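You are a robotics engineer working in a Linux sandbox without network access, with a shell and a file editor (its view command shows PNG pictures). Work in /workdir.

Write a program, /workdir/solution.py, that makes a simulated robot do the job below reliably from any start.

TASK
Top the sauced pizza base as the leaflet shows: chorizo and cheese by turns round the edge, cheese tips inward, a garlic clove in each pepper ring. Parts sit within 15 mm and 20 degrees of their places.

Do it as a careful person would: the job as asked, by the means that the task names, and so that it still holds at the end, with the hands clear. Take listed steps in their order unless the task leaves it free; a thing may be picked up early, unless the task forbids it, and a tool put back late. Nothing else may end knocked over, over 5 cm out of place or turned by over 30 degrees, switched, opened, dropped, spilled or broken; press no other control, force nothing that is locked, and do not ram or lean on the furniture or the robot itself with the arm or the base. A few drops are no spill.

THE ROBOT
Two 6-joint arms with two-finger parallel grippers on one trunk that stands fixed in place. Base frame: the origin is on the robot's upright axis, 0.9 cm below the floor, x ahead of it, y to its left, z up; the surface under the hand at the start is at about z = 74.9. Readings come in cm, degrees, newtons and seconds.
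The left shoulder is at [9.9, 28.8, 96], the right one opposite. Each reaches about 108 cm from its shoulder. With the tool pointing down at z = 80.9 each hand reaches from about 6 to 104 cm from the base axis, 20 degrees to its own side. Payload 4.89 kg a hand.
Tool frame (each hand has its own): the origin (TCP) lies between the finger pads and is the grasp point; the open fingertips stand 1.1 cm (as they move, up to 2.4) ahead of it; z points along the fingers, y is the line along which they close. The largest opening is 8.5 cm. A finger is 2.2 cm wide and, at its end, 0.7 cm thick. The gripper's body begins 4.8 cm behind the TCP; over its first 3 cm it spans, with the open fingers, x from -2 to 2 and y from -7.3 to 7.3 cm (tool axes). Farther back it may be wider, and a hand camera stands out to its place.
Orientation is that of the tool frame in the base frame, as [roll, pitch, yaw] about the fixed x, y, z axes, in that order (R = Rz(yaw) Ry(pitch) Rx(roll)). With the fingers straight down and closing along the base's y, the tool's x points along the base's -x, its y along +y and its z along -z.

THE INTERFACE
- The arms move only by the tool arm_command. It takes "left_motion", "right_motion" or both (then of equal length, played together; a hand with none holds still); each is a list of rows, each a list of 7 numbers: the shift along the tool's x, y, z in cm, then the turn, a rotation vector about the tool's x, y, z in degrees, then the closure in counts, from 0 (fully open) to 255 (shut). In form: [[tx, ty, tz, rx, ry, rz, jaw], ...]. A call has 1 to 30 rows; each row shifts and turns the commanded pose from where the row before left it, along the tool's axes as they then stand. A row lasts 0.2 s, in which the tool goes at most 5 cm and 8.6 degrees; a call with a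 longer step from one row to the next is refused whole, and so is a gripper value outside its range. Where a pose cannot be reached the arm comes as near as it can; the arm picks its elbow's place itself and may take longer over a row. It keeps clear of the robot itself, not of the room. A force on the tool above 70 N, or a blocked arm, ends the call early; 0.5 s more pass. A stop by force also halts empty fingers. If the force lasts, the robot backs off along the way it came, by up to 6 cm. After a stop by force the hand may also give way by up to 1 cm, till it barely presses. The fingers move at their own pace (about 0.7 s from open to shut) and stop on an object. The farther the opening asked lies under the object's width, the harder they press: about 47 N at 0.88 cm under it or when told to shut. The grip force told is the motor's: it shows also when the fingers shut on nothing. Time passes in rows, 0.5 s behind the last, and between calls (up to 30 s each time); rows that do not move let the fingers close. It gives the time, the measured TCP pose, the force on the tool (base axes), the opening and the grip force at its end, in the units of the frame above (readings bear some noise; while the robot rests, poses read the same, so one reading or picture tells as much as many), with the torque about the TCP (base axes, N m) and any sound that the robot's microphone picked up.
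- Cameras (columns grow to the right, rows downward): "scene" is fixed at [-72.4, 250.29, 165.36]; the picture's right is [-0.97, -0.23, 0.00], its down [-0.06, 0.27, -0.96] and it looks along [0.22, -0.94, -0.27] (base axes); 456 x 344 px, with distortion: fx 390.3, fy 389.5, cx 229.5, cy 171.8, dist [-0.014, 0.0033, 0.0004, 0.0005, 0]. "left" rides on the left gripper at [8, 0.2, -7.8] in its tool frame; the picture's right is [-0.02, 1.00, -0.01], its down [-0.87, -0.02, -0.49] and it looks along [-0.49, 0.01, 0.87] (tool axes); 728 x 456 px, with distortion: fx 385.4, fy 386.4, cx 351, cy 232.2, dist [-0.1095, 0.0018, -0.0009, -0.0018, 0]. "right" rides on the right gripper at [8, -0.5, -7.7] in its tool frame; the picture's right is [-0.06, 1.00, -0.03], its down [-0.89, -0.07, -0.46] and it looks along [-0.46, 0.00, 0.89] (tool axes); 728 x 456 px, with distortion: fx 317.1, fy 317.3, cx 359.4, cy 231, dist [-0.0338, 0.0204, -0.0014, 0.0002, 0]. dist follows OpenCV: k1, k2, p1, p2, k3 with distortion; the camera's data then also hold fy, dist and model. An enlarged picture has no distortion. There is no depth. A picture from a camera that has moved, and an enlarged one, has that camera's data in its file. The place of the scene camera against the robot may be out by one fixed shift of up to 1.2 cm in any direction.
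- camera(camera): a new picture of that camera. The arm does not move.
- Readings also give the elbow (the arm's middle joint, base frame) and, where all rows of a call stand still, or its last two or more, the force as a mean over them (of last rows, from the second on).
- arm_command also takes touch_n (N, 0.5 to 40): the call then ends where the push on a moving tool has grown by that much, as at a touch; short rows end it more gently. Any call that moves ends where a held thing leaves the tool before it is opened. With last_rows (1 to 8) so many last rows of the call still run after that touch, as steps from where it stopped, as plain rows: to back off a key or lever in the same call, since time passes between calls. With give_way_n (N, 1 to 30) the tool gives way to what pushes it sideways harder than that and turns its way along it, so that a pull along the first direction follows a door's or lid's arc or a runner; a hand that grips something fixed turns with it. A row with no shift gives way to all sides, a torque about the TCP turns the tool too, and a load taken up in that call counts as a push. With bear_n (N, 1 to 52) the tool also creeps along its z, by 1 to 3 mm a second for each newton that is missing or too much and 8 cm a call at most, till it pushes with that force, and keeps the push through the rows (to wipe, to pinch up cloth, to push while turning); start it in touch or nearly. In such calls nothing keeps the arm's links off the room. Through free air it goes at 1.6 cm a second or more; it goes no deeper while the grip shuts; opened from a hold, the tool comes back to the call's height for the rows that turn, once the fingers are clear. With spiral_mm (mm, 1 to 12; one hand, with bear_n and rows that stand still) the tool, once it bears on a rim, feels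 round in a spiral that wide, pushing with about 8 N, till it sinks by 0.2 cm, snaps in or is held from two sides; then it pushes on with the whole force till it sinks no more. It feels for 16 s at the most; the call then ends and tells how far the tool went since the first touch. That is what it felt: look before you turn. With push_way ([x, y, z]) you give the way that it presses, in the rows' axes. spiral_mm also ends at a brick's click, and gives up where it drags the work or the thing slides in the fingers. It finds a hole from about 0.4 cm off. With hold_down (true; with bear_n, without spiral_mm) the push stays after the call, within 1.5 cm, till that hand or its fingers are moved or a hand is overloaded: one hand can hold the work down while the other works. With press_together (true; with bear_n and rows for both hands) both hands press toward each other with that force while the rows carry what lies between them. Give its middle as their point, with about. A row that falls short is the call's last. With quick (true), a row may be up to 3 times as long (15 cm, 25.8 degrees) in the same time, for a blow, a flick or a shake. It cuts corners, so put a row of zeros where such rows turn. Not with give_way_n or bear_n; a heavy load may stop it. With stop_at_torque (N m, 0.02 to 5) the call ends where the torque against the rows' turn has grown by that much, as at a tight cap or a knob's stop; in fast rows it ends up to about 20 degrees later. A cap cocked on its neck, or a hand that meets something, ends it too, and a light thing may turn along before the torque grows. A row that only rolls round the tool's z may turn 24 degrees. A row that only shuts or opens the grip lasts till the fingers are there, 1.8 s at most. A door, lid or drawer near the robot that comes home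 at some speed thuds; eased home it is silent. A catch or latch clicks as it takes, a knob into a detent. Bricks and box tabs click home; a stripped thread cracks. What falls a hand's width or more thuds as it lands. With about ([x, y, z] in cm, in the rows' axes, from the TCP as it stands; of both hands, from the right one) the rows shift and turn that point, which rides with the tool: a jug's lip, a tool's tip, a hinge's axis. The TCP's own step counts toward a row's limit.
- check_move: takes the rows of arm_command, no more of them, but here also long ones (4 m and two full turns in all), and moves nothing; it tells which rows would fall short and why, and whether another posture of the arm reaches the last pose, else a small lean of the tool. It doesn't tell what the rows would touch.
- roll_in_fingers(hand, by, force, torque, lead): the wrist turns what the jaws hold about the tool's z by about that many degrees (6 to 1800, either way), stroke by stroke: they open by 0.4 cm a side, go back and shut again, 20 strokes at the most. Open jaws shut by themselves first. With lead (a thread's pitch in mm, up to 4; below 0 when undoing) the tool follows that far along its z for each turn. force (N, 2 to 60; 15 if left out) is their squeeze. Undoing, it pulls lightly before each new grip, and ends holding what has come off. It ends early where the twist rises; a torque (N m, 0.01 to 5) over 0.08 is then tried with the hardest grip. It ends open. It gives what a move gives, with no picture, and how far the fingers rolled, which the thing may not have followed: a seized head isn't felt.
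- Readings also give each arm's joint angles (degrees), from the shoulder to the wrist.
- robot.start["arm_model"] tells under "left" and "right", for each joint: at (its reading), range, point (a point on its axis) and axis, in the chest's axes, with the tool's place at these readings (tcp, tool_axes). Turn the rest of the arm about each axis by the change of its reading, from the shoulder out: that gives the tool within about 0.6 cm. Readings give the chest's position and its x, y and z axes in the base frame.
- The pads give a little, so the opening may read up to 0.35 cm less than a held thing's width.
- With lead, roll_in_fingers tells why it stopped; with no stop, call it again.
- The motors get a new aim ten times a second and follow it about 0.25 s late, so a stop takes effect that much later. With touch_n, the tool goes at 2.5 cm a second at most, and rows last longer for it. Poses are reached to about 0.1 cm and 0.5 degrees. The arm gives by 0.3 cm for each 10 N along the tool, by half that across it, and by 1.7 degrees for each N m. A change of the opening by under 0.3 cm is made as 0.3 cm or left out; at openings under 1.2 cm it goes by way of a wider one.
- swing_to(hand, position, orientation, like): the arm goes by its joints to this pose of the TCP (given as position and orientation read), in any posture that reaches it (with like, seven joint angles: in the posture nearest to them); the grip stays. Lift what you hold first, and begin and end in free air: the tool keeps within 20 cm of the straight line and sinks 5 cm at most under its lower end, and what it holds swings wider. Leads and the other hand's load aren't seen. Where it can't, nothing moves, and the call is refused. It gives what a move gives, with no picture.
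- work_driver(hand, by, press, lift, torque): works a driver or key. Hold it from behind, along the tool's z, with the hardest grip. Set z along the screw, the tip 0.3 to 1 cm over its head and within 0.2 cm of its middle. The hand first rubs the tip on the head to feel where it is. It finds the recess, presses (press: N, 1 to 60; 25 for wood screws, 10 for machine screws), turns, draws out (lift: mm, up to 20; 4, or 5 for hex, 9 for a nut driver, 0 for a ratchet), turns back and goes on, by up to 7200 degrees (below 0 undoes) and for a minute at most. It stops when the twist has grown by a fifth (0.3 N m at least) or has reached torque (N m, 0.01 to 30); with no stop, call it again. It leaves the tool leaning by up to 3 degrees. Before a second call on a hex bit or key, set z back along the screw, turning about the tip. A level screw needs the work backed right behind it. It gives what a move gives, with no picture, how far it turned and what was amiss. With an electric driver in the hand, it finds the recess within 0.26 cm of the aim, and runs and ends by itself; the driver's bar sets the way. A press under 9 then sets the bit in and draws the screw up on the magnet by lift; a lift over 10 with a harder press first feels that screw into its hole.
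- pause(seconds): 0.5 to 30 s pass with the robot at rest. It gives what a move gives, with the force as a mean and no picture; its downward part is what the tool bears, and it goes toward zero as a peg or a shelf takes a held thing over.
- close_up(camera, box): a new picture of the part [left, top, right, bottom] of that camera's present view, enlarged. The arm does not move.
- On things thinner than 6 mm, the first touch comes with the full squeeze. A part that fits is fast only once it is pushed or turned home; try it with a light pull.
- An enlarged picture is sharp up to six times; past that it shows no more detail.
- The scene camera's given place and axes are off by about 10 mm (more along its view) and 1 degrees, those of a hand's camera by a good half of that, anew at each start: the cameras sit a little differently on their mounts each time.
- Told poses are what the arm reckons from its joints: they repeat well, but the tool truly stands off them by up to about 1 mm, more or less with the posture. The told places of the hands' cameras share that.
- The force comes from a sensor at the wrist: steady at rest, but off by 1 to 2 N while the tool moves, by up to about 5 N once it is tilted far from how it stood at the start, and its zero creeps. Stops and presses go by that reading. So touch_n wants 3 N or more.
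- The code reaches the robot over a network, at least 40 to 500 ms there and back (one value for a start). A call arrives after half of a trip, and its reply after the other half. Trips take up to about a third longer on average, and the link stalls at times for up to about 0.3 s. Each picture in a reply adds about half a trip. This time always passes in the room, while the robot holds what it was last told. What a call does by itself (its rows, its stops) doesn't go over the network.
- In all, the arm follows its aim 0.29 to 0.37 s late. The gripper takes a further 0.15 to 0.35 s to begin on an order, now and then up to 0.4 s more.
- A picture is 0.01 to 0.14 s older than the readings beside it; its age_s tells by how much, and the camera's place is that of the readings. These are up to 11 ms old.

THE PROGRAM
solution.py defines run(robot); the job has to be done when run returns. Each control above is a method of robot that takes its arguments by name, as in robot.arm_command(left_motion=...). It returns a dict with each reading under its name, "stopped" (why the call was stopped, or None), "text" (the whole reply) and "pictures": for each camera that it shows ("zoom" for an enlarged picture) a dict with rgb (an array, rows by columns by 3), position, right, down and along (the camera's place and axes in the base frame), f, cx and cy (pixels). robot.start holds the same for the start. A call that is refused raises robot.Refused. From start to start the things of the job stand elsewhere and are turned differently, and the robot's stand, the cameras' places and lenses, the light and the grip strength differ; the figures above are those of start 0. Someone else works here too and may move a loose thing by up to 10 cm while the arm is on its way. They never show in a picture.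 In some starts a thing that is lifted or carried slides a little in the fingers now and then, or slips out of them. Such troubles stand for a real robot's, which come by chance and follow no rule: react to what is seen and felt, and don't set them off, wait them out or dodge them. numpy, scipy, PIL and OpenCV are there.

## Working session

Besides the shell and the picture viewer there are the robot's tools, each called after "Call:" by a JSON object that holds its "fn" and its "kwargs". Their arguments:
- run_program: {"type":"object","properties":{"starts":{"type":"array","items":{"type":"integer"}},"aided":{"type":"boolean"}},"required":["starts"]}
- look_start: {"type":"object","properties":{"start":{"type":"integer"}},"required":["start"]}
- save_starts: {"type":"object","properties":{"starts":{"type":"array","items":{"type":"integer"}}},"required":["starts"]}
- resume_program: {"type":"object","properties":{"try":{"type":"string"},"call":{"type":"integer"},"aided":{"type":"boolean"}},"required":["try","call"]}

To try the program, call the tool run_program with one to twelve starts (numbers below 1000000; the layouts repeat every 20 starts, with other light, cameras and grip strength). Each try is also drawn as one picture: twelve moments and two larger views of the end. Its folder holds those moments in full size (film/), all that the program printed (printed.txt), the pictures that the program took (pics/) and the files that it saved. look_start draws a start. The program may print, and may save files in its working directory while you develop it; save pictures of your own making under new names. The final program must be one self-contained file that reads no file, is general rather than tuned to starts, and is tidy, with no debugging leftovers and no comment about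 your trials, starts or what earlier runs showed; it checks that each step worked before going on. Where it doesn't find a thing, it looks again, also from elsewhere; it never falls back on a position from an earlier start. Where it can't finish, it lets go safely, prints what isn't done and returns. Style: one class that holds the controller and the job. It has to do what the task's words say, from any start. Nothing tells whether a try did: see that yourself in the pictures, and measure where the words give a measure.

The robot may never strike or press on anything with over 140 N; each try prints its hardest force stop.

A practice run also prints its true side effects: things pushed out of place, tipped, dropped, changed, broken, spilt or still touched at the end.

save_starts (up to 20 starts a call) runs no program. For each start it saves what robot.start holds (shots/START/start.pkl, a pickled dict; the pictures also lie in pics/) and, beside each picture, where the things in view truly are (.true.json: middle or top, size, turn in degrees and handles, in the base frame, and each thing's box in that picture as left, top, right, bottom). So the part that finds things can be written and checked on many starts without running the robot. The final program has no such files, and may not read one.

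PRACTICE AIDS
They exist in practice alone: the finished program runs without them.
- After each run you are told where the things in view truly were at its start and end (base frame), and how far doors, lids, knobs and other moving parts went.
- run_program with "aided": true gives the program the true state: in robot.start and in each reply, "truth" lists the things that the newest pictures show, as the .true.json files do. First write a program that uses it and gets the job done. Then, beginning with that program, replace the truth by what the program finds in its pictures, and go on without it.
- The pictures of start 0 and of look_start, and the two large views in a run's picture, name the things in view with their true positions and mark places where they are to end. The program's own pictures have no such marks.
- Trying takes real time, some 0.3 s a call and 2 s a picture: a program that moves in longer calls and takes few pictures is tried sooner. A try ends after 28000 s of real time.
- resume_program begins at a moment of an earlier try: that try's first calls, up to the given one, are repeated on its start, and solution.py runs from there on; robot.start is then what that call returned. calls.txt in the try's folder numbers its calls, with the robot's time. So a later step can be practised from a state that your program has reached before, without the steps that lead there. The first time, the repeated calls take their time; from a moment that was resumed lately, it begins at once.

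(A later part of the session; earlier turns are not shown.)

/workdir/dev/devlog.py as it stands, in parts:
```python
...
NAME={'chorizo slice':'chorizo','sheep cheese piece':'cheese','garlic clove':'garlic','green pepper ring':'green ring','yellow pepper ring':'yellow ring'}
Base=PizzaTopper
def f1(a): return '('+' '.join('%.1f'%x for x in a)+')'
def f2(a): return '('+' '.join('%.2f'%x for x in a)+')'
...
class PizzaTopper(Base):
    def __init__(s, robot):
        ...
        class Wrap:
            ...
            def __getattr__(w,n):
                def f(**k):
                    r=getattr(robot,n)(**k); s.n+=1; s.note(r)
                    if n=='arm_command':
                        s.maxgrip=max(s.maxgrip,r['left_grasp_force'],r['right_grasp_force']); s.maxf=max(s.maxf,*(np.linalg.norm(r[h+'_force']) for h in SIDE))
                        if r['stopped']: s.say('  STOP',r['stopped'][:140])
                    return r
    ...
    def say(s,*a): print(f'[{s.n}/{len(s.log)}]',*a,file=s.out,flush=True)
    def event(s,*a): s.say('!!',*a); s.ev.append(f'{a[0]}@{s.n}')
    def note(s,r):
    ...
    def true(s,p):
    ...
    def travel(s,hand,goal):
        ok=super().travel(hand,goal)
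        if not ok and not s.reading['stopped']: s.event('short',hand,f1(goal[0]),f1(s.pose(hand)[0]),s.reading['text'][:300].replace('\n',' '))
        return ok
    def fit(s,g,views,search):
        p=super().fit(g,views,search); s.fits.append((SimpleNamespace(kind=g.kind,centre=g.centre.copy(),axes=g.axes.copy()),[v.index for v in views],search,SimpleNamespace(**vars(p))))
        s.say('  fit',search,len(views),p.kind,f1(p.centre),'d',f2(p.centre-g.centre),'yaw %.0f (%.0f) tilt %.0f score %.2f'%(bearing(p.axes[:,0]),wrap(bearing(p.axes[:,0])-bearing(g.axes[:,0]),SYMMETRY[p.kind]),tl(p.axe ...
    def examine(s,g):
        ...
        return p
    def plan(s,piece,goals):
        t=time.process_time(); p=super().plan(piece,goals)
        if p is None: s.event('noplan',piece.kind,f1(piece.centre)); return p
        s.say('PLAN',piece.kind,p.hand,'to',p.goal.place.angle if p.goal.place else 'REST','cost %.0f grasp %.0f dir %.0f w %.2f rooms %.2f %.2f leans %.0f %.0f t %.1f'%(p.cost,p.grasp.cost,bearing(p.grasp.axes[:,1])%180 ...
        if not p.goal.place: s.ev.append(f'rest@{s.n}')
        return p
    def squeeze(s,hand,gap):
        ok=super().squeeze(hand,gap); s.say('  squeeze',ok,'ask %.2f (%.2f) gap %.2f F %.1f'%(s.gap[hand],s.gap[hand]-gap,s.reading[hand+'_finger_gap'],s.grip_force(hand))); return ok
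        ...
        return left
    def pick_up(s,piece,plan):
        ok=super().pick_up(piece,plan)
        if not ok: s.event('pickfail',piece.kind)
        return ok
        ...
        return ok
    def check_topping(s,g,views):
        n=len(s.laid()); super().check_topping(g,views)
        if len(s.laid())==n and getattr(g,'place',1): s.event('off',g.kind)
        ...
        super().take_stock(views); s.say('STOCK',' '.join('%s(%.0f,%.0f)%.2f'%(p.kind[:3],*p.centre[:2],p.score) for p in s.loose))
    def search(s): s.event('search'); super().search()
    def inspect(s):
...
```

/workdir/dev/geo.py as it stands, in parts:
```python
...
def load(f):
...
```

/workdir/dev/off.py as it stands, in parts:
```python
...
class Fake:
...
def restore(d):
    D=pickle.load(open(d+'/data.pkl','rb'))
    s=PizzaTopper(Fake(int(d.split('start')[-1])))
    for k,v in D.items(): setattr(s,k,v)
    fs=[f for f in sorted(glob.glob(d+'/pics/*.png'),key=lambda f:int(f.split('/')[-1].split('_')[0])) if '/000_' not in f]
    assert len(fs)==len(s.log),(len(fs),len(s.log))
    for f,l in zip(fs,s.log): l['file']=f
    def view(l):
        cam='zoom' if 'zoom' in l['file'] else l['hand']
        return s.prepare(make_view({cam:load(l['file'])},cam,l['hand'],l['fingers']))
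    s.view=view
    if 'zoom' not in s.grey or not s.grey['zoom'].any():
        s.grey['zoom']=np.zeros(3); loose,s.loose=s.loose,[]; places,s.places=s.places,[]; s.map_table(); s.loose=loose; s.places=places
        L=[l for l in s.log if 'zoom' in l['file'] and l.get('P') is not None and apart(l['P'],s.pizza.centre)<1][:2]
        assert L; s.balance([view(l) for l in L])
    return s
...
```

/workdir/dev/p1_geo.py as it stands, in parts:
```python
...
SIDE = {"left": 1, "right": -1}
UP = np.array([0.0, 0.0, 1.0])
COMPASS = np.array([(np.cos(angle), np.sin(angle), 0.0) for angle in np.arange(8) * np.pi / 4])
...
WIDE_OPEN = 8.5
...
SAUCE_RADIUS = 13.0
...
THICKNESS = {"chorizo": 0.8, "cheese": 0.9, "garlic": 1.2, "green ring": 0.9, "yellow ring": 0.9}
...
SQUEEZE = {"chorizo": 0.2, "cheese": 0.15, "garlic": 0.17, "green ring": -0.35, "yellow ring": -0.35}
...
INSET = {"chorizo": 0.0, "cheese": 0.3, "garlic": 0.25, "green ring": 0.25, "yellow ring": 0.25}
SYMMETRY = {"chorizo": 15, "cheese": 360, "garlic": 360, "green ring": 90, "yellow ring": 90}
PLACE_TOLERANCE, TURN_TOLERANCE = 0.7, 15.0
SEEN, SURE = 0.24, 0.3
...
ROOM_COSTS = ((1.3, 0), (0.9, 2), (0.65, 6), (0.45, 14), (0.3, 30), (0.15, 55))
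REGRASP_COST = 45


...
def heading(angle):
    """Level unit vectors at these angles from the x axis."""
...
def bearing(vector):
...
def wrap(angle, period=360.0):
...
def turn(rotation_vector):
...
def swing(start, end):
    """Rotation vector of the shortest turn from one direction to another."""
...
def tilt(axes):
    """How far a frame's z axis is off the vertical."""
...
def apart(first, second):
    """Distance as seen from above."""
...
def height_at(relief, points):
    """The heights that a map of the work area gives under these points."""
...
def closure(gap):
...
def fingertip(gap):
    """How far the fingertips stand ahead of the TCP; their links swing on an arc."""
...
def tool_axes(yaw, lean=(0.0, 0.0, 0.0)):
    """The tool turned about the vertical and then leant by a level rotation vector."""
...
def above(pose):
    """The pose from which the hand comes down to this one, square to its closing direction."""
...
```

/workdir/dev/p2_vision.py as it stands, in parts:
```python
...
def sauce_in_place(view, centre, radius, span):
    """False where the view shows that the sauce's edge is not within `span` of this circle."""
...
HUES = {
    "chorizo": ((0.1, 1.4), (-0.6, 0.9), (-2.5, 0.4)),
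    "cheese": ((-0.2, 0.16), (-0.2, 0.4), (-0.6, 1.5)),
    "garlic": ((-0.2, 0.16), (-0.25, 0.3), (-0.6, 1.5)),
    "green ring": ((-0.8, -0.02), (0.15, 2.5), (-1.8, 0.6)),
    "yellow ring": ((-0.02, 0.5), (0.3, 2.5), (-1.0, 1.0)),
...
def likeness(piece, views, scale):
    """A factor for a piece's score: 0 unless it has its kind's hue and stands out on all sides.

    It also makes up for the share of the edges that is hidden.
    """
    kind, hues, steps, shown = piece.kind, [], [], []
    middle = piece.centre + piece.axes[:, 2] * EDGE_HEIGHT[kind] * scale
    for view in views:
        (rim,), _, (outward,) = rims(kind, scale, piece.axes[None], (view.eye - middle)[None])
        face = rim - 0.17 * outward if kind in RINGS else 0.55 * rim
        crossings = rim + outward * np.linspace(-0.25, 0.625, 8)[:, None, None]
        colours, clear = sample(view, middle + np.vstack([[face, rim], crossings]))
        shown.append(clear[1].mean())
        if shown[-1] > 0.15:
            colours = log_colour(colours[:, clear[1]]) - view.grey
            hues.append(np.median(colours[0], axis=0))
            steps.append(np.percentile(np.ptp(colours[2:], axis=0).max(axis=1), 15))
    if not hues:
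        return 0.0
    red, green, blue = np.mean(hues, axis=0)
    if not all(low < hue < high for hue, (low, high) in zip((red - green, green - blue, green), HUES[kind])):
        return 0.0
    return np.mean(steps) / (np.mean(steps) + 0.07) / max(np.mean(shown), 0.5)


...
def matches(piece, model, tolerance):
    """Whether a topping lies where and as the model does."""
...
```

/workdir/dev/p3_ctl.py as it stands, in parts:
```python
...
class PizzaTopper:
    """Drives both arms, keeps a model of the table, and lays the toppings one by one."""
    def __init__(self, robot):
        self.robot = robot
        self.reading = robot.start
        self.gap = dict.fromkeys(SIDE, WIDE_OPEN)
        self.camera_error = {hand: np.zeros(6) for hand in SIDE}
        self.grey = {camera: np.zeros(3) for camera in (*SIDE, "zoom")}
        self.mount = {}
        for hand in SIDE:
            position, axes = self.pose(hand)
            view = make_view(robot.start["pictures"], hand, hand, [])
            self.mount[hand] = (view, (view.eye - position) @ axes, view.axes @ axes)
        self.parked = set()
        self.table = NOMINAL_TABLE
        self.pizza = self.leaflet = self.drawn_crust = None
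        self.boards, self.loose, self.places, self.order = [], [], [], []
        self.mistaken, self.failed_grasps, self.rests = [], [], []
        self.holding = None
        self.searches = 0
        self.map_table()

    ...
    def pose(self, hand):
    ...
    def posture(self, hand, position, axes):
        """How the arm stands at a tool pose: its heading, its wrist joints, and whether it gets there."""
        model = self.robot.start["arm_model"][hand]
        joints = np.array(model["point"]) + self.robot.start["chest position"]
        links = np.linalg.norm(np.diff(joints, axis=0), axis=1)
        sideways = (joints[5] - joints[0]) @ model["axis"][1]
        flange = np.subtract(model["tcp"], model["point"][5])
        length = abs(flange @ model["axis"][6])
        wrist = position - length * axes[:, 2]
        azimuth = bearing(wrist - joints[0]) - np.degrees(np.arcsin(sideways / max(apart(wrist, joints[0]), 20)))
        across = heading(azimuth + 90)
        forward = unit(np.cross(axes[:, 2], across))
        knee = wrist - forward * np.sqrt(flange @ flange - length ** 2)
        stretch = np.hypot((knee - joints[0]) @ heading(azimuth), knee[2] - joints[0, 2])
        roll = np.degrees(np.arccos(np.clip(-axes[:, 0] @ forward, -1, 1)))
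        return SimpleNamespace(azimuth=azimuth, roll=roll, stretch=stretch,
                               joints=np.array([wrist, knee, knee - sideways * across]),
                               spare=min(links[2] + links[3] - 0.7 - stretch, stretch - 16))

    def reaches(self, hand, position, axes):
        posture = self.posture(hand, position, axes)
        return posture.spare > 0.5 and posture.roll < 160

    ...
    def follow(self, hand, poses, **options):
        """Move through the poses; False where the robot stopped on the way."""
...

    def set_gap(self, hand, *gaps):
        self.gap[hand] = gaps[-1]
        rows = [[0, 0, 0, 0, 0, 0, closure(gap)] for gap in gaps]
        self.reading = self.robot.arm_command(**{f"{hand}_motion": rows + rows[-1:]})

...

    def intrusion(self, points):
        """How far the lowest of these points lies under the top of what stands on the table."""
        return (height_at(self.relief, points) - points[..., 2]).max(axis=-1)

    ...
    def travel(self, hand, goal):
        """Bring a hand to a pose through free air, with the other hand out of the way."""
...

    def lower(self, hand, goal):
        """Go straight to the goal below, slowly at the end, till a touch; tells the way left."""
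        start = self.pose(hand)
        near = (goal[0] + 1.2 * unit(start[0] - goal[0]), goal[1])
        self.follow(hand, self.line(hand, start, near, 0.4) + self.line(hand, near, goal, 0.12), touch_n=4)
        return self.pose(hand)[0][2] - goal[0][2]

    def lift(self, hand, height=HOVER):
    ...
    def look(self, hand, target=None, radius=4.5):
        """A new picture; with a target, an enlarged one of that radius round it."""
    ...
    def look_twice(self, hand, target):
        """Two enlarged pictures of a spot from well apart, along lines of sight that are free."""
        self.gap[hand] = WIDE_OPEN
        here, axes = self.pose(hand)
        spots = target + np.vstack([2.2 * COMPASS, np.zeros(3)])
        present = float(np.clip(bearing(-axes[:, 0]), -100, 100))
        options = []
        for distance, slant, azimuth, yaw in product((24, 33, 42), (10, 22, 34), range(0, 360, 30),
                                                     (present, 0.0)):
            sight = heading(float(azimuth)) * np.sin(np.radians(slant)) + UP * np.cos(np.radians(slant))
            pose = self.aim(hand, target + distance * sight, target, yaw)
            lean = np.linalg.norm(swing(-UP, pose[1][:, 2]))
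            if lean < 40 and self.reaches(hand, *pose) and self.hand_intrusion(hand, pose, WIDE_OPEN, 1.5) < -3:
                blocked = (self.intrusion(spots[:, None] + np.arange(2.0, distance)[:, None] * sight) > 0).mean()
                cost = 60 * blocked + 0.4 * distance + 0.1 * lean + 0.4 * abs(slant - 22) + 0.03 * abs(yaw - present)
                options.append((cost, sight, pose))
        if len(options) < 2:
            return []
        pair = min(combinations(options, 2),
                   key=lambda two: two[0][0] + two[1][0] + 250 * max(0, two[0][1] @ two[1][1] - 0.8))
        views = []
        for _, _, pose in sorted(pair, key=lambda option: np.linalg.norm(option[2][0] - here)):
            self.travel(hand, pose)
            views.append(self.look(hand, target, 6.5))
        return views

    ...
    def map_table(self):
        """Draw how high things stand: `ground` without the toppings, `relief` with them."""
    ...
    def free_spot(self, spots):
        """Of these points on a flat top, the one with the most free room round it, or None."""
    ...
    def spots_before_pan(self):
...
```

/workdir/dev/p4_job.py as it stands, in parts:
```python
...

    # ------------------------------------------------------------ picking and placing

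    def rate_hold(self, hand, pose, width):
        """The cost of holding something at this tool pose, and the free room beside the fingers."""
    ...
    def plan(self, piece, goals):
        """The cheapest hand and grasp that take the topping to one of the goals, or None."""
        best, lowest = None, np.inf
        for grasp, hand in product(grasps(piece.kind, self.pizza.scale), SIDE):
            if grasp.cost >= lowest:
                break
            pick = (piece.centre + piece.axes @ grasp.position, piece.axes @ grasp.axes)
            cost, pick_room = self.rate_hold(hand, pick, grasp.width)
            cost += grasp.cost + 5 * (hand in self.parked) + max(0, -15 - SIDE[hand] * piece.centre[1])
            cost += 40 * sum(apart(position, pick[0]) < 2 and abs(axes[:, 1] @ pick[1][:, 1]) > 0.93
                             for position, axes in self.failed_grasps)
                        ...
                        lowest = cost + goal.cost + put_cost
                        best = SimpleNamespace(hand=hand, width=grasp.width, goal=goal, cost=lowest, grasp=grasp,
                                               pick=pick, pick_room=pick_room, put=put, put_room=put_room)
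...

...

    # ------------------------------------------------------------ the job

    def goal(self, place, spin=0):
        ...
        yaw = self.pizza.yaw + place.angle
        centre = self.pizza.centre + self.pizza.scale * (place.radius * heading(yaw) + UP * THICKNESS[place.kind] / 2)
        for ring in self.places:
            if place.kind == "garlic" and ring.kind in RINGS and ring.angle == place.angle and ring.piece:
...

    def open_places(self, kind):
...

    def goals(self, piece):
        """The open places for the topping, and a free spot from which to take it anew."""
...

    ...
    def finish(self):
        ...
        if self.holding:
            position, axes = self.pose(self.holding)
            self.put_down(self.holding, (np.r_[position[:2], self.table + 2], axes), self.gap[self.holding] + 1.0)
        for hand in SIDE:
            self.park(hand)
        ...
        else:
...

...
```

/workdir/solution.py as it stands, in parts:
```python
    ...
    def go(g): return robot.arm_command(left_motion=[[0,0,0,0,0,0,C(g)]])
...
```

```bash
cd /workdir/dev; sed -i "s/        assert L; s.balance(\[view(l) for l in L\])/        s.grey['zoom'][:]=s.grey['right']; s.balance([view(l) for l in L])/" off.py; cat >> t17.py <<'E'
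print([(a[2],a[3],np.round(a[4],2)) for a in A if a[0]=='green ring' and a[4][0]>0])
E
python3 t17.py 009 | tail -11 | cut -c1-900; python3 t8.py | cut -c1-330
```

```text
chorizo 0 218 [0.08 0.16 0.62 0.91 0.98] [-0.29 -0.26 -0.08  0.38  0.47] [-1.85 -1.69 -0.97  0.01  0.14]
chorizo 1 224 [0.07 0.12 0.68 0.92 0.94] [-0.27 -0.22  0.12  0.41  0.45] [-1.81 -1.51 -1.    0.13  0.21]
cheese 0 130 [-0.17 -0.16 -0.01  0.04  0.08] [-0.16 -0.04  0.17  0.22  0.23] [-0.25 -0.17  0.23  0.62  0.62]
cheese 1 189 [-0.17 -0.17 -0.01  0.06  0.06] [-0.17 -0.16  0.16  0.24  0.25] [-0.3  -0.07  0.34  0.62  0.63]
garlic 0 150 [-0.16 -0.15  0.01  0.04  0.04] [-0.13 -0.06  0.02  0.16  0.17] [-0.64 -0.25  0.2   0.53  0.62]
garlic 1 100 [-0.15 -0.15  0.    0.05  0.06] [-0.12 -0.05  0.05  0.14  0.14] [-0.05 -0.    0.35  0.61  0.62]
green ring 0 30 [-0.35 -0.35 -0.22  0.08  0.18] [0.28 0.28 0.72 0.92 0.93] [-0.54 -0.42 -0.06  0.18  0.19]
green ring 1 74 [-0.34 -0.31 -0.19  0.2   0.56] [0.17 0.29 0.63 0.8  0.87] [-0.61 -0.52 -0.08  0.17  0.18]
yellow ring 0 24 [-0.05 -0.02  0.11  0.27  0.27] [0.31 0.39 0.83 1.26 1.27] [-0.22 -0.21  0.07  0.33  0.36]
yellow ring 1 95 [-0.12 -0.06  0.13  0.26  0.27] [0.21 0.39 0.79 1.21 1.24] [-0.36 -0.27  0.15  0.43  0.47]
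[('/009_start4', 38, array([ 0.  ,  0.43, -0.1 ])), ('/009_start4', 44, array([ 0.42,  0.17, -0.18])), ('/009_start4', 46, array([ 0.18,  0.28, -0.54])), ('/009_start4', 117, array([ 0.56,  0.34, -0.49]))]
rt5 15s true 20/20 low [('gar', 0.33), ('gar', 0.4)] miss [] false 5 gar(80,-17)0.39 che(107,23)0.32 gar(76,-17)0.18 gar(86,1)0.18 gar(71,-17)0.15
rt6 12s true 19/19 low [('yel', 0.49), ('yel', 0.5)] miss [] false 4 gar(101,-42)0.58 gar(94,-4)0.23 gar(76,34)0.20 che(64,23)0.15
101 12s true 19/20 low [('yel', 0.52), ('gre', 0.54)] miss [('gar', [91.6, 37.4])] false 8 gar(99,-38)0.61 gar(83,21)0.22 gar(29,-34)0.20 gar(78,15)0.18 gar(93,-1)0.18
107 14s true 20/20 low [('che', 0.35), ('gre', 0.46)] miss [] false 6 gar(62,46)0.26 gar(71,-49)0.25 che(99,63)0.20 che(79,-5)0.18 che(48,43)0.15
108 11s true 20/20 low [('gre', 0.5), ('gar', 0.5)] miss [] false 4 gar(73,19)0.18 che(70,-18)0.18 gar(75,18)0.18 che(63,40)0.17
109 11s true 19/19 low [('gre', 0.51), ('yel', 0.58)] miss [] false 4 gar(75,-41)0.71 che(68,36)0.19 che(90,15)0.17 che(68,33)0.17
110 16s true 20/20 low [('che', 0.37), ('gar', 0.43)] miss [] false 5 che(88,64)0.19 gar(78,14)0.18 che(69,29)0.16 gar(91,-3)0.16 gar(69,11)0.15
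111 10s true 19/19 low [('gar', 0.46), ('che', 0.5)] miss [] false 4 gar(72,-44)0.42 gar(77,9)0.20 gar(59,-48)0.18 gar(104,-30)0.16
112 11s true 18/18 low [('cho', 0.51), ('gre', 0.54)] miss [] false 7 yel(79,-41)0.62 gar(88,-25)0.77 che(87,9)0.18 che(24,17)0.16 che(59,43)0.16
114 13s true 20/20 low [('che', 0.38), ('gre', 0.48)] miss [] false 5 che(27,-3)0.19 gar(82,10)0.17 che(32,55)0.16 gar(61,27)0.16 cho(85,-45)0.15
115 16s true 20/20 low [('gre', 0.52), ('gar', 0.54)] miss [] false 12 gar(81,20)0.26 che(28,17)0.22 che(84,19)0.20 gar(76,20)0.20 gar(80,22)0.19
116 12s true 19/20 low [('cho', 0.54), ('yel', 0.54)] miss [('she', [104.4, -13.0])] false 5 che(36,-64)0.27 che(36,-61)0.20 gar(37,-69)0.16 che(38,-61)0.16 gar(76,-6)0.16
118 12s true 19/20 low [('gre', 0.39), ('yel', 0.51)] miss [('she', [82.2, -37.4])] false 5 gar(72,46)0.35 gar(82,-37)0.29 che(102,-20)0.20 che(67,-15)0.19 gar(68,22)0.15
119 17s true 20/20 low [('gar', 0.33), ('gar', 0.37)] miss [] false 7 che(67,25)0.26 che(65,67)0.24 che(40,67)0.19 che(69,41)0.17 che(82,41)0.16
```

```bash
cd /workdir; grep -h "short" runs/009_*/log.txt | cut -c1-420 | head -8; python3 - <<'E'
import pickle
S=pickle.load(open('/workdir/shots/2/start.pkl','rb'))
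print(S['arm_model']['right'])
E
grep -n -B6 -A3 "short right" runs/009_start2/log.txt | cut -c1-220 | head -40
```

```text
[203/72] !! short right (80.0 8.2 80.7) (79.3 9.3 88.2) clock: 425.0 left_position: [41.99, 54.04, 105.88] left_orientation: [-180.0, 0.2, 179.7] left_force: [-0.1, 0.9, 0.2] left_wrist_torque: [-0.15, -0.01, 0.0] left_finger_gap: 4.4 left_grasp_force: 0.2 left_joint angles: [-39.2, -18.2, 0.0, 117.4, 99.4, 89.9, -39.5] left_elbow: [-3.8, 33.09, 136.41] 
[131/45] !! short left (83.2 -0.7 89.4) (82.9 0.5 89.4) clock: 304.2 left_position: [82.91, 0.53, 89.37] left_orientation: [-157.3, -14.9, 169.8] left_force: [0.1, 0.5, 0.8] left_wrist_torque: [-0.03, 0.0, 0.04] left_finger_gap: 8.48 left_grasp_force: 0.0 left_joint angles: [13.0, 77.2, 0.0, 1.1, 64.6, 66.6, 3.0] left_elbow: [46.22, 31.99, 105.41] left h
[528/195] !! short left (94.6 56.1 89.8) (92.5 52.6 103.1) clock: 1152.9 left_position: [92.47, 52.57, 103.12] left_orientation: [-177.3, 2.1, 174.7] left_force: [0.2, -0.3, 1.1] left_wrist_torque: [0.04, 0.04, 0.02] left_finger_gap: 8.48 left_grasp_force: 0.0 left_joint angles: [-16.7, 65.0, 0.0, 5.5, 71.4, 86.7, -22.1] left_elbow: [43.11, 52.39, 114.02] l
[530/196] !! short left (94.3 53.4 81.2) (92.5 52.7 103.1) clock: 1156.4 left_position: [92.54, 52.7, 103.1] left_orientation: [-177.8, 2.0, 177.9] left_force: [0.0, 0.1, 0.4] left_wrist_torque: [-0.01, 0.0, -0.03] left_finger_gap: 5.4 left_grasp_force: 0.1 left_joint angles: [-16.6, 65.2, 0.0, 5.0, 71.4, 87.3, -18.7] left_elbow: [43.19, 52.38, 113.8] left 
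[567/203] !! short left (94.5 57.8 89.5) (91.4 54.8 104.0) clock: 1233.9 left_position: [91.38, 54.8, 103.98] left_orientation: [-169.2, 0.2, -167.2] left_force: [0.0, -0.7, 1.2] left_wrist_torque: [0.12, 0.05, 0.02] left_finger_gap: 8.51 left_grasp_force: 0.1 left_joint angles: [-20.5, 63.7, 0.0, 6.8, 69.2, 79.3, -7.8] left_elbow: [41.89, 54.72, 114.9] lef
[722/235] !! short left (94.8 54.0 90.2) (93.7 54.0 95.8) clock: 1554.6 left_position: [93.69, 53.98, 95.84] left_orientation: [-179.4, 4.9, 91.6] left_force: [0.1, 0.2, 0.6] left_wrist_torque: [-0.02, 0.04, 0.02] left_finger_gap: 8.51 left_grasp_force: 0.0 left_joint angles: [-17.8, 70.8, 0.0, 3.9, 72.8, 85.4, -106.2] left_elbow: [44.41, 53.6, 110.03] lef
[724/236] !! short left (94.7 53.8 81.3) (93.8 53.9 95.8) clock: 1558.9 left_position: [93.84, 53.94, 95.78] left_orientation: [-176.9, 3.5, 128.6] left_force: [0.7, -0.1, 1.1] left_wrist_torque: [0.02, 0.11, -0.01] left_finger_gap: 5.12 left_grasp_force: 0.0 left_joint angles: [-17.7, 71.9, 0.0, 1.8, 72.1, 85.6, -69.2] left_elbow: [44.7, 53.6, 109.23] lef
[913/278] !! short left (70.9 12.4 108.3) (92.6 52.8 105.3) clock: 1944.9 left_position: [92.56, 52.79, 105.33] left_orientation: [-174.9, 3.4, -170.0] left_force: [-0.2, -0.1, 0.7] left_wrist_torque: [0.01, 0.0, -0.01] left_finger_gap: 8.51 left_grasp_force: 0.2 left_joint angles: [-17.5, 64.0, 0.0, 4.5, 71.2, 84.5, -7.5] left_elbow: [42.7, 52.8, 114.6] lef
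{'at': [16.95, 10.73, 0.0, 99.17, 109.9, 89.99, 16.97], 'range': [[-170.0, 170.0], [-95.0, 112.0], [0.0, 0.0], [2.0, 164.0], [-66.0, 273.0], [-170.0, 170.0], [-175.0, 175.0]], 'point': [[6.0, -42.0, 0.0], [1.98, -28.8, 0.0], [1.98, -28.8, 0.0], [13.36, -39.02, 41.76], [48.62, -28.28, 28.42], [44.92, -16.13, 28.42], [54.49, -13.21, 18.42]], 'axis': [[0.0, 0.0, 1.0], [-0.2916, 0.9565, 0.0], [0.0, 0.0, 0.0], [-0.2916, 0.9565, 0.0], [0.2916, -0.9565, 0.0], [-0.9566, -0.2916, -0.0001], [0.0, 0.0001, -1.0]], 'slides': [False, False, False, False, False, False, False], 'tcp': [54.49, -13.21, 4.21], 'tool_axes': [[-1.0, 0.0003, 0.0], [0.0003, 1.0, 0.0001], [0.0, 0.0001, -1.0]]}
58-[196/69]   fit thorough 2 garlic (92.1 -36.7 73.9) d (0.04 -0.11 0.00) yaw 132 (-4) tilt 0 score 0.51 up 
59-[196/69] PLAN garlic right to REST cost 84 grasp 24 dir 0 w 2.56 rooms 0.90 0.90 leans 30 30 t 0.3
60-[198/70]   fit level 1 garlic (91.6 -36.9 73.9) d (-0.42 -0.26 0.00) yaw -69 (159) tilt 0 score 0.25 edge 
61-[198/70] !! pickfail garlic
62-[202/72]   fit thorough 2 garlic (80.0 8.0 73.9) d (0.02 0.02 0.00) yaw 103 (-1) tilt 0 score 0.46 up true-me (0.00 0.02 0.05) yaw -0 tilt 0
63-[202/72] PLAN garlic right to REST cost 58 grasp 2 dir 90 w 1.48 rooms 0.65 1.30 leans 15 15 t 0.5
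64:[203/72] !! short right (80.0 8.2 80.7) (79.3 9.3 88.2) clock: 425.0 left_position: [41.99, 54.04, 105.88] left_orientation: [-180.0, 0.2, 179.7] left_force: [-0.1, 0.9, 0.2] left_wrist_torque: [-0.15, -0.01, 0.0] lef
65-[203/72] !! pickfail garlic
66-[207/74]   fit thorough 2 garlic (92.0 -36.5 73.9) d (-0.02 0.11 0.00) yaw 131 (-0) tilt 0 score 0.51 up 
67-[207/74] PLAN garlic right to REST cost 84 grasp 24 dir 0 w 2.56 rooms 0.90 0.90 leans 30 30 t 0.3
```

```bash
cd /workdir/dev; cat > t20.py <<'E'
from off import *
import re
for n in (2,3,4,13):
    s=PizzaTopper(Fake(n))
    def off(hand,pos,ori,q):
        m=s.robot.start['arm_model'][hand]; L=np.linalg.norm(np.diff(m['point'],axis=0),axis=1)
        P=s.posture(hand,np.array(pos),Rotation.from_euler('xyz',ori,degrees=True).as_matrix())
        return 'q %.1f spare %.2f mine-true %.2f az %.1f j1 %.1f'%(q[3],P.spare,P.stretch-np.sqrt(L[2]**2+L[3]**2+2*L[2]*L[3]*np.cos(np.radians(q[3]))),P.azimuth,q[0])
    for h in SIDE: print(n,h,'start',off(h,s.reading[h+'_position'],s.reading[h+'_orientation'],s.reading[h+'_joint angles']),np.linalg.norm(np.diff(s.robot.start['arm_model'][h]['point'],axis=0),axis=1))
    for line in open(f'/workdir/runs/009_start{n}/log.txt'):
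        if 'short left' in line:
            g=lambda k: json.loads(re.search(k+r': (\[.*?\])',line).group(1))
            print('   ',off('left',g('left_position'),g('left_orientation'),g('left_joint angles')))
E
python3 t20.py; grep -n "^ *\(203\|528\|131\)\b" /workdir/runs/009_start{2,3}/calls.txt | cut -c1-400
```

```text
2 left start q 91.4 spare 25.85 mine-true -1.44 az 4.4 j1 -4.4 [13.8   0.   44.47 39.2  12.7  14.14]
2 right start q 99.2 spare 29.96 mine-true -1.36 az 17.0 j1 17.0 [13.8   0.   44.47 39.2  12.7  14.15]
3 left start q 107.7 spare 32.33 mine-true -1.21 az 13.1 j1 -13.1 [13.8   0.   44.48 39.21 12.69 14.14]
3 right start q 84.4 spare 22.37 mine-true -1.48 az 8.6 j1 8.6 [13.8   0.   44.48 39.21 12.69 14.15]
4 left start q 119.2 spare 25.42 mine-true -1.16 az 26.2 j1 -26.2 [13.8   0.   44.47 39.2  12.7  14.14]
4 right start q 76.6 spare 18.81 mine-true -1.59 az 39.5 j1 39.4 [13.8   0.   44.47 39.19 12.7  14.14]
    q 1.1 spare 1.28 mine-true -1.97 az -13.1 j1 13.0
    q 5.5 spare 1.36 mine-true -1.96 az 16.7 j1 -16.7
    q 5.0 spare 1.36 mine-true -1.98 az 16.7 j1 -16.6
    q 6.8 spare 1.46 mine-true -2.01 az 20.5 j1 -20.5
    q 3.9 spare 1.29 mine-true -1.94 az 17.7 j1 -17.8
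    q 1.8 spare 1.29 mine-true -1.98 az 17.6 j1 -17.7
    q 4.5 spare 1.37 mine-true -2.00 az 17.5 j1 -17.5
    q 3.3 spare 1.29 mine-true -1.96 az 16.0 j1 -16.0
    q 3.1 spare 1.31 mine-true -1.98 az 15.7 j1 -15.7
    q 1.4 spare 1.31 mine-true -2.01 az 26.2 j1 -26.2
    q 1.1 spare 1.28 mine-true -1.97 az 25.6 j1 -25.5
    q 2.6 spare 1.29 mine-true -1.97 az 24.5 j1 -24.5
    q 3.8 spare 1.29 mine-true -1.95 az 22.2 j1 -22.2
    q 1.1 spare 1.28 mine-true -1.98 az 24.7 j1 -24.7
    q 1.2 spare 1.26 mine-true -1.96 az 17.2 j1 -17.2
    q 2.2 spare 1.29 mine-true -1.98 az 16.3 j1 -16.3
    q 2.4 spare 1.29 mine-true -1.97 az 16.6 j1 -16.6
    q 1.2 spare 1.30 mine-true -1.99 az 16.0 j1 -16.0
    q 1.1 spare 1.27 mine-true -1.97 az 15.6 j1 -15.6
    q 6.2 spare 1.35 mine-true -1.93 az 21.8 j1 -21.8
    q 6.1 spare 1.40 mine-true -1.98 az 19.4 j1 -19.4
    q 1.1 spare 1.25 mine-true -1.95 az 18.3 j1 -18.3
    q 4.4 spare 1.39 mine-true -2.02 az 18.5 j1 -18.5
    q 1.6 spare 1.29 mine-true -1.98 az 20.8 j1 -20.8
    q 2.3 spare 1.30 mine-true -1.98 az 17.3 j1 -17.3
    q 2.4 spare 1.30 mine-true -1.98 az 21.4 j1 -21.4
    q 4.1 spare 1.32 mine-true -1.97 az 20.6 j1 -20.6
13 left start q 104.6 spare 32.96 mine-true -1.33 az 18.7 j1 -18.7 [13.8   0.   44.47 39.19 12.7  14.15]
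13 right start q 88.8 spare 24.55 mine-true -1.47 az 26.2 j1 26.2 [13.8   0.   44.47 39.2  12.7  14.14]
/workdir/runs/009_start2/calls.txt:131:131 273.2 s close_up
/workdir/runs/009_start2/calls.txt:203:203 425.0 s arm_command
/workdir/runs/009_start2/calls.txt:528:528 1020.0 s arm_command
/workdir/runs/009_start3/calls.txt:131:131 294.4 s camera
/workdir/runs/009_start3/calls.txt:203:203 429.7 s arm_command
/workdir/runs/009_start3/calls.txt:528:528 1100.7 s close_up
```

```bash
cd /workdir/dev; python3 - <<'E'
def sub(s,a,b,new):
    i=s.index(a); j=s.index(b,i) if b else len(s)
    return s[:i]+new+s[j:]
c=open('p3_ctl.py').read()
c=c.replace('''        links = np.linalg.norm(np.diff(joints, axis=0), axis=1)
''','''        reach = np.linalg.norm(np.cross(np.diff(joints[2:5], axis=0), model["axis"][1]), axis=1).sum()
''').replace('spare=min(links[2] + links[3] - 0.7 - stretch, stretch - 16))','spare=min(reach - 0.4 - stretch, stretch - 16))').replace('posture.spare > 0.5 and','posture.spare > 0.3 and')
c=c.replace('''        self.mistaken, self.failed_grasps, self.rests = [], [], []
        self.holding = None
        self.searches = 0
''','''        self.mistaken, self.doubted, self.failed_grasps = [], [], []
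        self.holding = None
        self.searches = self.rolls = 0
''')
c=c.replace('''            lean = np.linalg.norm(swing(-UP, pose[1][:, 2]))
''','''            lean = tilt(pose[1])
''')
c=sub(c,'    def set_gap(','    def intrusion(','''    def set_gap(self, hand, gap):
        if gap != self.gap[hand]:
            self.gap[hand] = gap
            self.reading = self.robot.arm_command(**{f"{hand}_motion": [[0, 0, 0, 0, 0, 0, closure(gap)]] * 2})

''')
open('p3_ctl.py','w').write(c)
v=open('p2_vision.py').read()
v=v.replace('''    if not all(low < hue < high for hue, (low, high) in zip((red - green, green - blue, green), HUES[kind])):
        return 0.0
    return np.mean(steps)''','''    slack = 0.15 if views[0].camera == "zoom" else 0.0
    for hue, (low, high) in zip((red - green, green - blue, green), HUES[kind]):
        if not low - slack < hue < high + slack:
            return 0.0
    return np.mean(steps)''')
v+='''

def loose_gap(grasp, room):
    """The gap that leaves this much room between the fingers and the topping."""
    return max(grasp.width - 1.4, 0.3) if grasp.inside else min(grasp.width + room, WIDE_OPEN)
'''
open('p2_vision.py','w').write(v)

j=open('p4_job.py').read()
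j=j.replace('''    # ------------------------------------------------------------ picking and placing
''','''    def still_there(self, hand, piece):
        """Whether a topping lies as measured; a doubt that a second measuring has settled doesn't count."""
        if any(matches(piece, earlier, 0.25) for earlier in self.doubted):
            return True
        seen = self.fit(piece, [self.look(hand, piece.centre)], "level")
        if seen.score > SEEN and matches(seen, piece, 0.45):
            return True
        self.doubted.append(piece)
        return False

    # ------------------------------------------------------------ picking and placing
''')
j=j.replace('''        lean = np.linalg.norm(swing(-UP, pose[1][:, 2]))
''','''        lean = tilt(pose[1])
''')
j=j.replace('''best = SimpleNamespace(hand=hand, width=grasp.width, goal=goal, cost=lowest, grasp=grasp,''','''best = SimpleNamespace(hand=hand, grasp=grasp, goal=goal, cost=lowest,''')
j=sub(j,'    def squeeze(','    # ------------------------------------------------------------ the job','''    def misses(self, piece):
        return sum(apart(position, piece.centre) < 2.5 for position, _ in self.failed_grasps)

    def holds(self, plan):
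        """Whether the hand has the topping, by feel or else by sight."""
        hand, grasp = plan.hand, plan.grasp
        if self.reading[f"{hand}_grasp_force"] > 1.0:
            return True
        position, axes = self.pose(hand)
        axes = axes @ grasp.axes.T
        held = SimpleNamespace(kind=plan.goal.kind, centre=position - axes @ grasp.position, axes=axes)
        seen = self.fit(held, [self.look(hand, held.centre, 3.5)], "level")
        return seen.score > SEEN and apart(seen.centre, held.centre) < 0.9

    def pick_up(self, piece, plan):
        """Take the topping and lift it; False where it has moved or the grasp missed."""
        hand, grasp = plan.hand, plan.grasp
        room = max(plan.pick_room, 0.45)
        self.gap[hand] = loose_gap(grasp, room + 1.0)
        if self.travel(hand, above(plan.pick)):
            if not self.still_there(hand, piece):
                return False
            self.set_gap(hand, loose_gap(grasp, room))
            if self.lower(hand, plan.pick) < 0.3:
                if not self.still_there(hand, piece):
                    self.lift(hand)
                    return False
                self.set_gap(hand, grasp.width - SQUEEZE[piece.kind] * (1 + 0.25 * min(self.misses(piece), 3)))
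                if abs(wrap(piece.roll, 180)) > 45 and self.reading[f"{hand}_grasp_force"] < 1.0:
                    self.set_gap(hand, self.gap[hand] - 0.3 * self.pizza.scale)
                self.holding = plan
                self.lift(hand)
                if self.holds(plan):
                    return True
                self.put_down(plan, plan.pick, room)
            else:
                self.lift(hand)
        self.failed_grasps.append(plan.pick)
        return False

    def put_down(self, plan, pose, room):
        """Lower what the hand holds to the pose, or onto what stops it earlier, and let go."""
        hand = plan.hand
        if self.lower(hand, pose) > 0.1:
            position, axes = self.pose(hand)
            self.follow(hand, [(position + 0.1 * UP, axes)] * 2)
        self.set_gap(hand, loose_gap(plan.grasp, np.clip(0.6 * room, 0.2, 0.7)))
        self.holding = None
        self.lift(hand)

    def carry(self, plan, pose):
        """Bring what the hand holds over the pose; False where it slipped out or didn't get there."""
        for _ in range(3):
            arrived = self.travel(plan.hand, above(pose))
            if not self.holds(plan):
                self.holding = None
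                return False
            if arrived:
                return True
        return False

    def overturned(self, piece):
        return abs(piece.roll) > 45 and self.rolls < MOST_ROLLS

    def roll_over(self, piece):
        """Roll a clove onto its proper face under the fingertips; False where it has no room for that."""
        radius, gap = 0.63 * self.pizza.scale, 0.3
        foot = np.r_[piece.centre[:2], height_at(self.ground, piece.centre)]
        way = np.sign(piece.roll) * heading(bearing(piece.axes[:, 0]) + 90)
        arc = way * radius * np.radians(min(abs(piece.roll), 140))
        start = foot + UP * (2 * radius + fingertip(gap)) - arc / 2
        if np.ptp(height_at(self.relief, foot + arc / 2 + np.linspace(0, 3, 7)[:, None, None] * COMPASS)) > 0.1:
            return False
        for hand, twin in product(sorted(SIDE, key=self.parked.__contains__), (0, 180)):
            axes = tool_axes(wrap(bearing(way), 180) + twin)
            first, last = (start + 0.4 * UP, axes), (start + 2 * arc, axes)
            if all(self.rate_hold(hand, pose, gap)[0] < 30 for pose in (first, last)):
                self.gap[hand] = gap
                self.rolls += 1
                if self.travel(hand, above(first)) and self.lower(hand, first) < 0.2:
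                    self.follow(hand, [self.pose(hand)] * 6, bear_n=3)
                    here = self.pose(hand)
                    self.follow(hand, self.line(hand, here, (here[0] + 2 * arc, axes), 0.11), bear_n=3)
                    piece.centre = piece.centre + arc
                self.lift(hand)
                return True
        return False

''')
j=sub(j,'        centre = self.pizza.centre + self.pizza.scale * (place.radius','        for ring in','''        offset = (place.radius - INSET[place.kind]) * heading(yaw) + UP * THICKNESS[place.kind] / 2
        centre = self.pizza.centre + self.pizza.scale * offset
''')
j=sub(j,'    def goals(','    def search(','''    def plan_transfer(self, piece):
        """A plan to lay the topping in an open place, or on a free spot from where that is easier."""
        kind = piece.kind
        goals = [self.goal(place, spin) for place in self.open_places(kind) for spin in range(0, 360, SYMMETRY[kind])]
        direct = None if self.overturned(piece) else self.plan(piece, goals)
        spot = self.free_spot(self.spots_before_pan())
        if spot is None or direct and direct.cost < REGRASP_COST + 15:
            return direct
        rests = []
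        for yaw in range(0, SYMMETRY[kind], 60):
            rest = SimpleNamespace(kind=kind, centre=spot + UP * THICKNESS[kind] * self.pizza.scale / 2,
                                   axes=turn(UP * yaw), place=None)
            onward = self.plan(rest, goals)
            if onward:
                rest.cost = REGRASP_COST + onward.cost
                rests.append(rest)
        return self.plan(piece, rests + ([direct.goal] if direct else []))

    def check_topping(self, guess, views):
        """See how a topping lies, and book it to its place or with the loose ones."""
        def place_of(piece):
            return next((place for place in self.open_places(piece.kind)
                         if matches(piece, self.goal(place), PLACE_TOLERANCE) and not self.overturned(piece)), None)

        piece = self.fit(guess, views, "level")
        if piece.score < SURE or not place_of(piece):
            piece = self.examine(piece if piece.score > SEEN else guess)
        if piece and place_of(piece):
            place_of(piece).piece = piece
        elif piece:
            self.loose.append(piece)
        self.map_table()

    def transfer(self, piece):
        """Take a topping toward its place; whatever goes wrong, the model shows what is left to do."""
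        self.map_table()
        if self.overturned(piece) and self.roll_over(piece):
            self.loose.append(piece)
            return
        plan = self.plan_transfer(piece)
        if plan is None:
            self.failed_grasps.append((piece.centre, np.zeros((3, 3))))
        if plan is None or not self.pick_up(piece, plan):
            self.loose.append(piece)
            return
        hand, goal, radius = plan.hand, plan.goal, SAUCE_RADIUS * self.pizza.scale
        if self.carry(plan, plan.put) and (
                not goal.place or sauce_in_place(self.look(hand), self.pizza.centre, radius, 0.7)):
            self.put_down(plan, plan.put, plan.put_room)
            self.set_gap(hand, loose_gap(plan.grasp, 3.0))
            self.check_topping(goal, [self.look(hand, goal.centre)])
        elif self.holding and self.carry(plan, plan.pick):
            self.put_down(plan, plan.pick, plan.pick_room)
            self.loose.append(piece)
            self.inspect()
        elif self.holding:
            raise RuntimeError("the arm is blocked")
        else:
            self.search()

''')
j=j.replace('''            position, axes = self.pose(self.holding)
            self.put_down(self.holding, (np.r_[position[:2], self.table + 2], axes), self.gap[self.holding] + 1.0)
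''','''            position, axes = self.pose(self.holding.hand)
            self.put_down(self.holding, (np.r_[position[:2], self.table + 2], axes), 1.0)
''')
open('p4_job.py','w').write(j)
p=open('p1_geo.py').read().replace('REGRASP_COST = 45\n','REGRASP_COST = 35\nMOST_ROLLS = 6\n'); open('p1_geo.py','w').write(p)

d=open('devlog.py').read()
d=d.replace("s.reading['text'][:300].replace('\\n',' '))","s.reading[hand+'_joint angles'],s.reading['text'][-260:].replace('\\n',' '))")
d=d.replace("p.face,s.true(p)","'roll %.0f'%p.roll if p.kind=='garlic' else '',s.true(p)").replace('%180,p.width,','%180,p.grasp.width,')
d=d.replace('''    def plan(s,piece,goals):
        t=time.process_time(); p=super().plan(piece,goals)''','''    def plan_transfer(s,piece):
        t=time.process_time(); p=super().plan_transfer(piece)''')
d=sub(d,'    def squeeze(','    def lower(','''    def set_gap(s,hand,gap):
        super().set_gap(hand,gap)
        if s.grip_force(hand)>.5: s.say('  gap ask %.2f got %.2f F %.1f'%(gap,s.reading[hand+'_finger_gap'],s.grip_force(hand)))
    def grip_force(s,hand): return s.reading[hand+'_grasp_force']
    def holds(s,plan):
        ok=super().holds(plan); s.say('  holds',ok,'F %.1f'%s.grip_force(plan.hand))
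        if not ok: s.event('lost',plan.goal.kind,f1(s.pose(plan.hand)[0]))
        return ok
    def still_there(s,hand,piece):
        ok=super().still_there(hand,piece)
        if not ok: s.event('doubt',piece.kind)
        return ok
    def roll_over(s,piece):
        ok=super().roll_over(piece); s.event('roll',ok); return ok
''')
d=sub(d,'    def pick_up(','    def check_topping(','')
d=d.replace("r=getattr(robot,n)(**k); s.n+=1; s.note(r)","r=getattr(robot,n)(**k); s.n+=1; s.note(r)\n                    if s.n==LIMIT: raise RuntimeError('call limit')\n                    if 'bear_n' in k: s.say('  bear',f2(r['left_position']),f1(r['left_force']),f2(r['right_position']),f1(r['right_force']))").replace('Base=PizzaTopper','LIMIT=950\nBase=PizzaTopper')
open('devlog.py','w').write(d)
E
sh mk.sh devlog.py; python3 t20.py | head -8; cat t13.py | head -40; echo ----; cat t14.py | head -40
```

```text
2 left start q 91.4 spare 24.17 mine-true -1.44 az 4.4 j1 -4.4 [13.8   0.   44.47 39.2  12.7  14.14]
2 right start q 99.2 spare 28.28 mine-true -1.36 az 17.0 j1 17.0 [13.8   0.   44.47 39.2  12.7  14.15]
3 left start q 107.7 spare 32.33 mine-true -1.21 az 13.1 j1 -13.1 [13.8   0.   44.48 39.21 12.69 14.14]
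3 right start q 84.4 spare 20.69 mine-true -1.48 az 8.6 j1 8.6 [13.8   0.   44.48 39.21 12.69 14.15]
4 left start q 119.2 spare 25.42 mine-true -1.16 az 26.2 j1 -26.2 [13.8   0.   44.47 39.2  12.7  14.14]
4 right start q 76.6 spare 17.14 mine-true -1.59 az 39.5 j1 39.4 [13.8   0.   44.47 39.19 12.7  14.14]
    q 1.1 spare -0.39 mine-true -1.97 az -13.1 j1 13.0
    q 5.5 spare -0.31 mine-true -1.96 az 16.7 j1 -16.7
from off import *
ims=[]
for n in (2,3,4,13):
    s=restore(f'/workdir/runs/011_start{n}')
    for kind,d,op,p,pick,i1,i2 in s.rec:
        if kind in RINGS or (kind=='chorizo' and (d==-.2 or op==.25)) or (kind=='cheese' and d==-.3):
            v=s.view(s.log[i2]); a=bearing(pick[1][:,1])
            g=level_grid((-3.3,-3.3,3.3,3.3),0,30)@turn(UP*a).T+p.centre+UP*.42
            im=np.ascontiguousarray(sample(v,g)[0].astype(np.uint8))
            r=(2.5 if kind in RINGS else 1.83)*s.pizza.scale
            cv2.putText(im,'%d %s %.2f'%(n,kind[:3],d),(2,12),0,.45,(0,0,255))
            for x in (-r,r): cv2.line(im,(int(99+30*x),80),(int(99+30*x),118),(0,0,255)); cv2.line(im,(80,int(99+30*x)),(118,int(99+30*x)),(0,0,255))
            ims.append(im)
save('t.png',sheet(ims,7,198,198))
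----
from off import *
import re
for n in (2,3,4,13):
    s=restore(f'/workdir/runs/011_start{n}')
    L=[l for l in open(f'/workdir/runs/011_start{n}/log.txt') if 'TEST' in l and 'ring' in l]
    for (kind,d,op,p,pick,i1,i2),l in zip([r for r in s.rec if r[0] in RINGS],L):
        t=min([t for t in s.T if NAME.get(t['name'])==kind],key=lambda t:apart(t['centre'],p.centre))
        t2=min([t for t in s.log[i2]['truth'] if NAME.get(t['name'])==kind],key=lambda t:apart(t['centre'],p.centre))
        t1=min([t for t in s.log[i1]['truth'] if NAME.get(t['name'])==kind],key=lambda t:apart(t['centre'],p.centre))
        print(n,'k %.3f'%s.pizza.scale,t['size'],'rel dir %.0f'%((bearing(pick[1][:,1])-t['yaw'])%180),'turned',t2['yaw']-t['yaw'],'lift',np.subtract(t1['centre'],p.centre),'d',d,l.split()[-1])
import collections
c=collections.defaultdict(set)
for n in range(20):
    for f in glob.glob(f'/workdir/shots/{n}/pics/*.true.json'):
        J=json.load(open(f)); J=J if isinstance(J,list) else J.get('things',J)
        for t in J: c[n].add((t['name'][:6],tuple(t['size'])))
    print(n,sorted(x for x in c[n] if x[0] in('choriz','green ','sheep ','garlic','sauced')))
```

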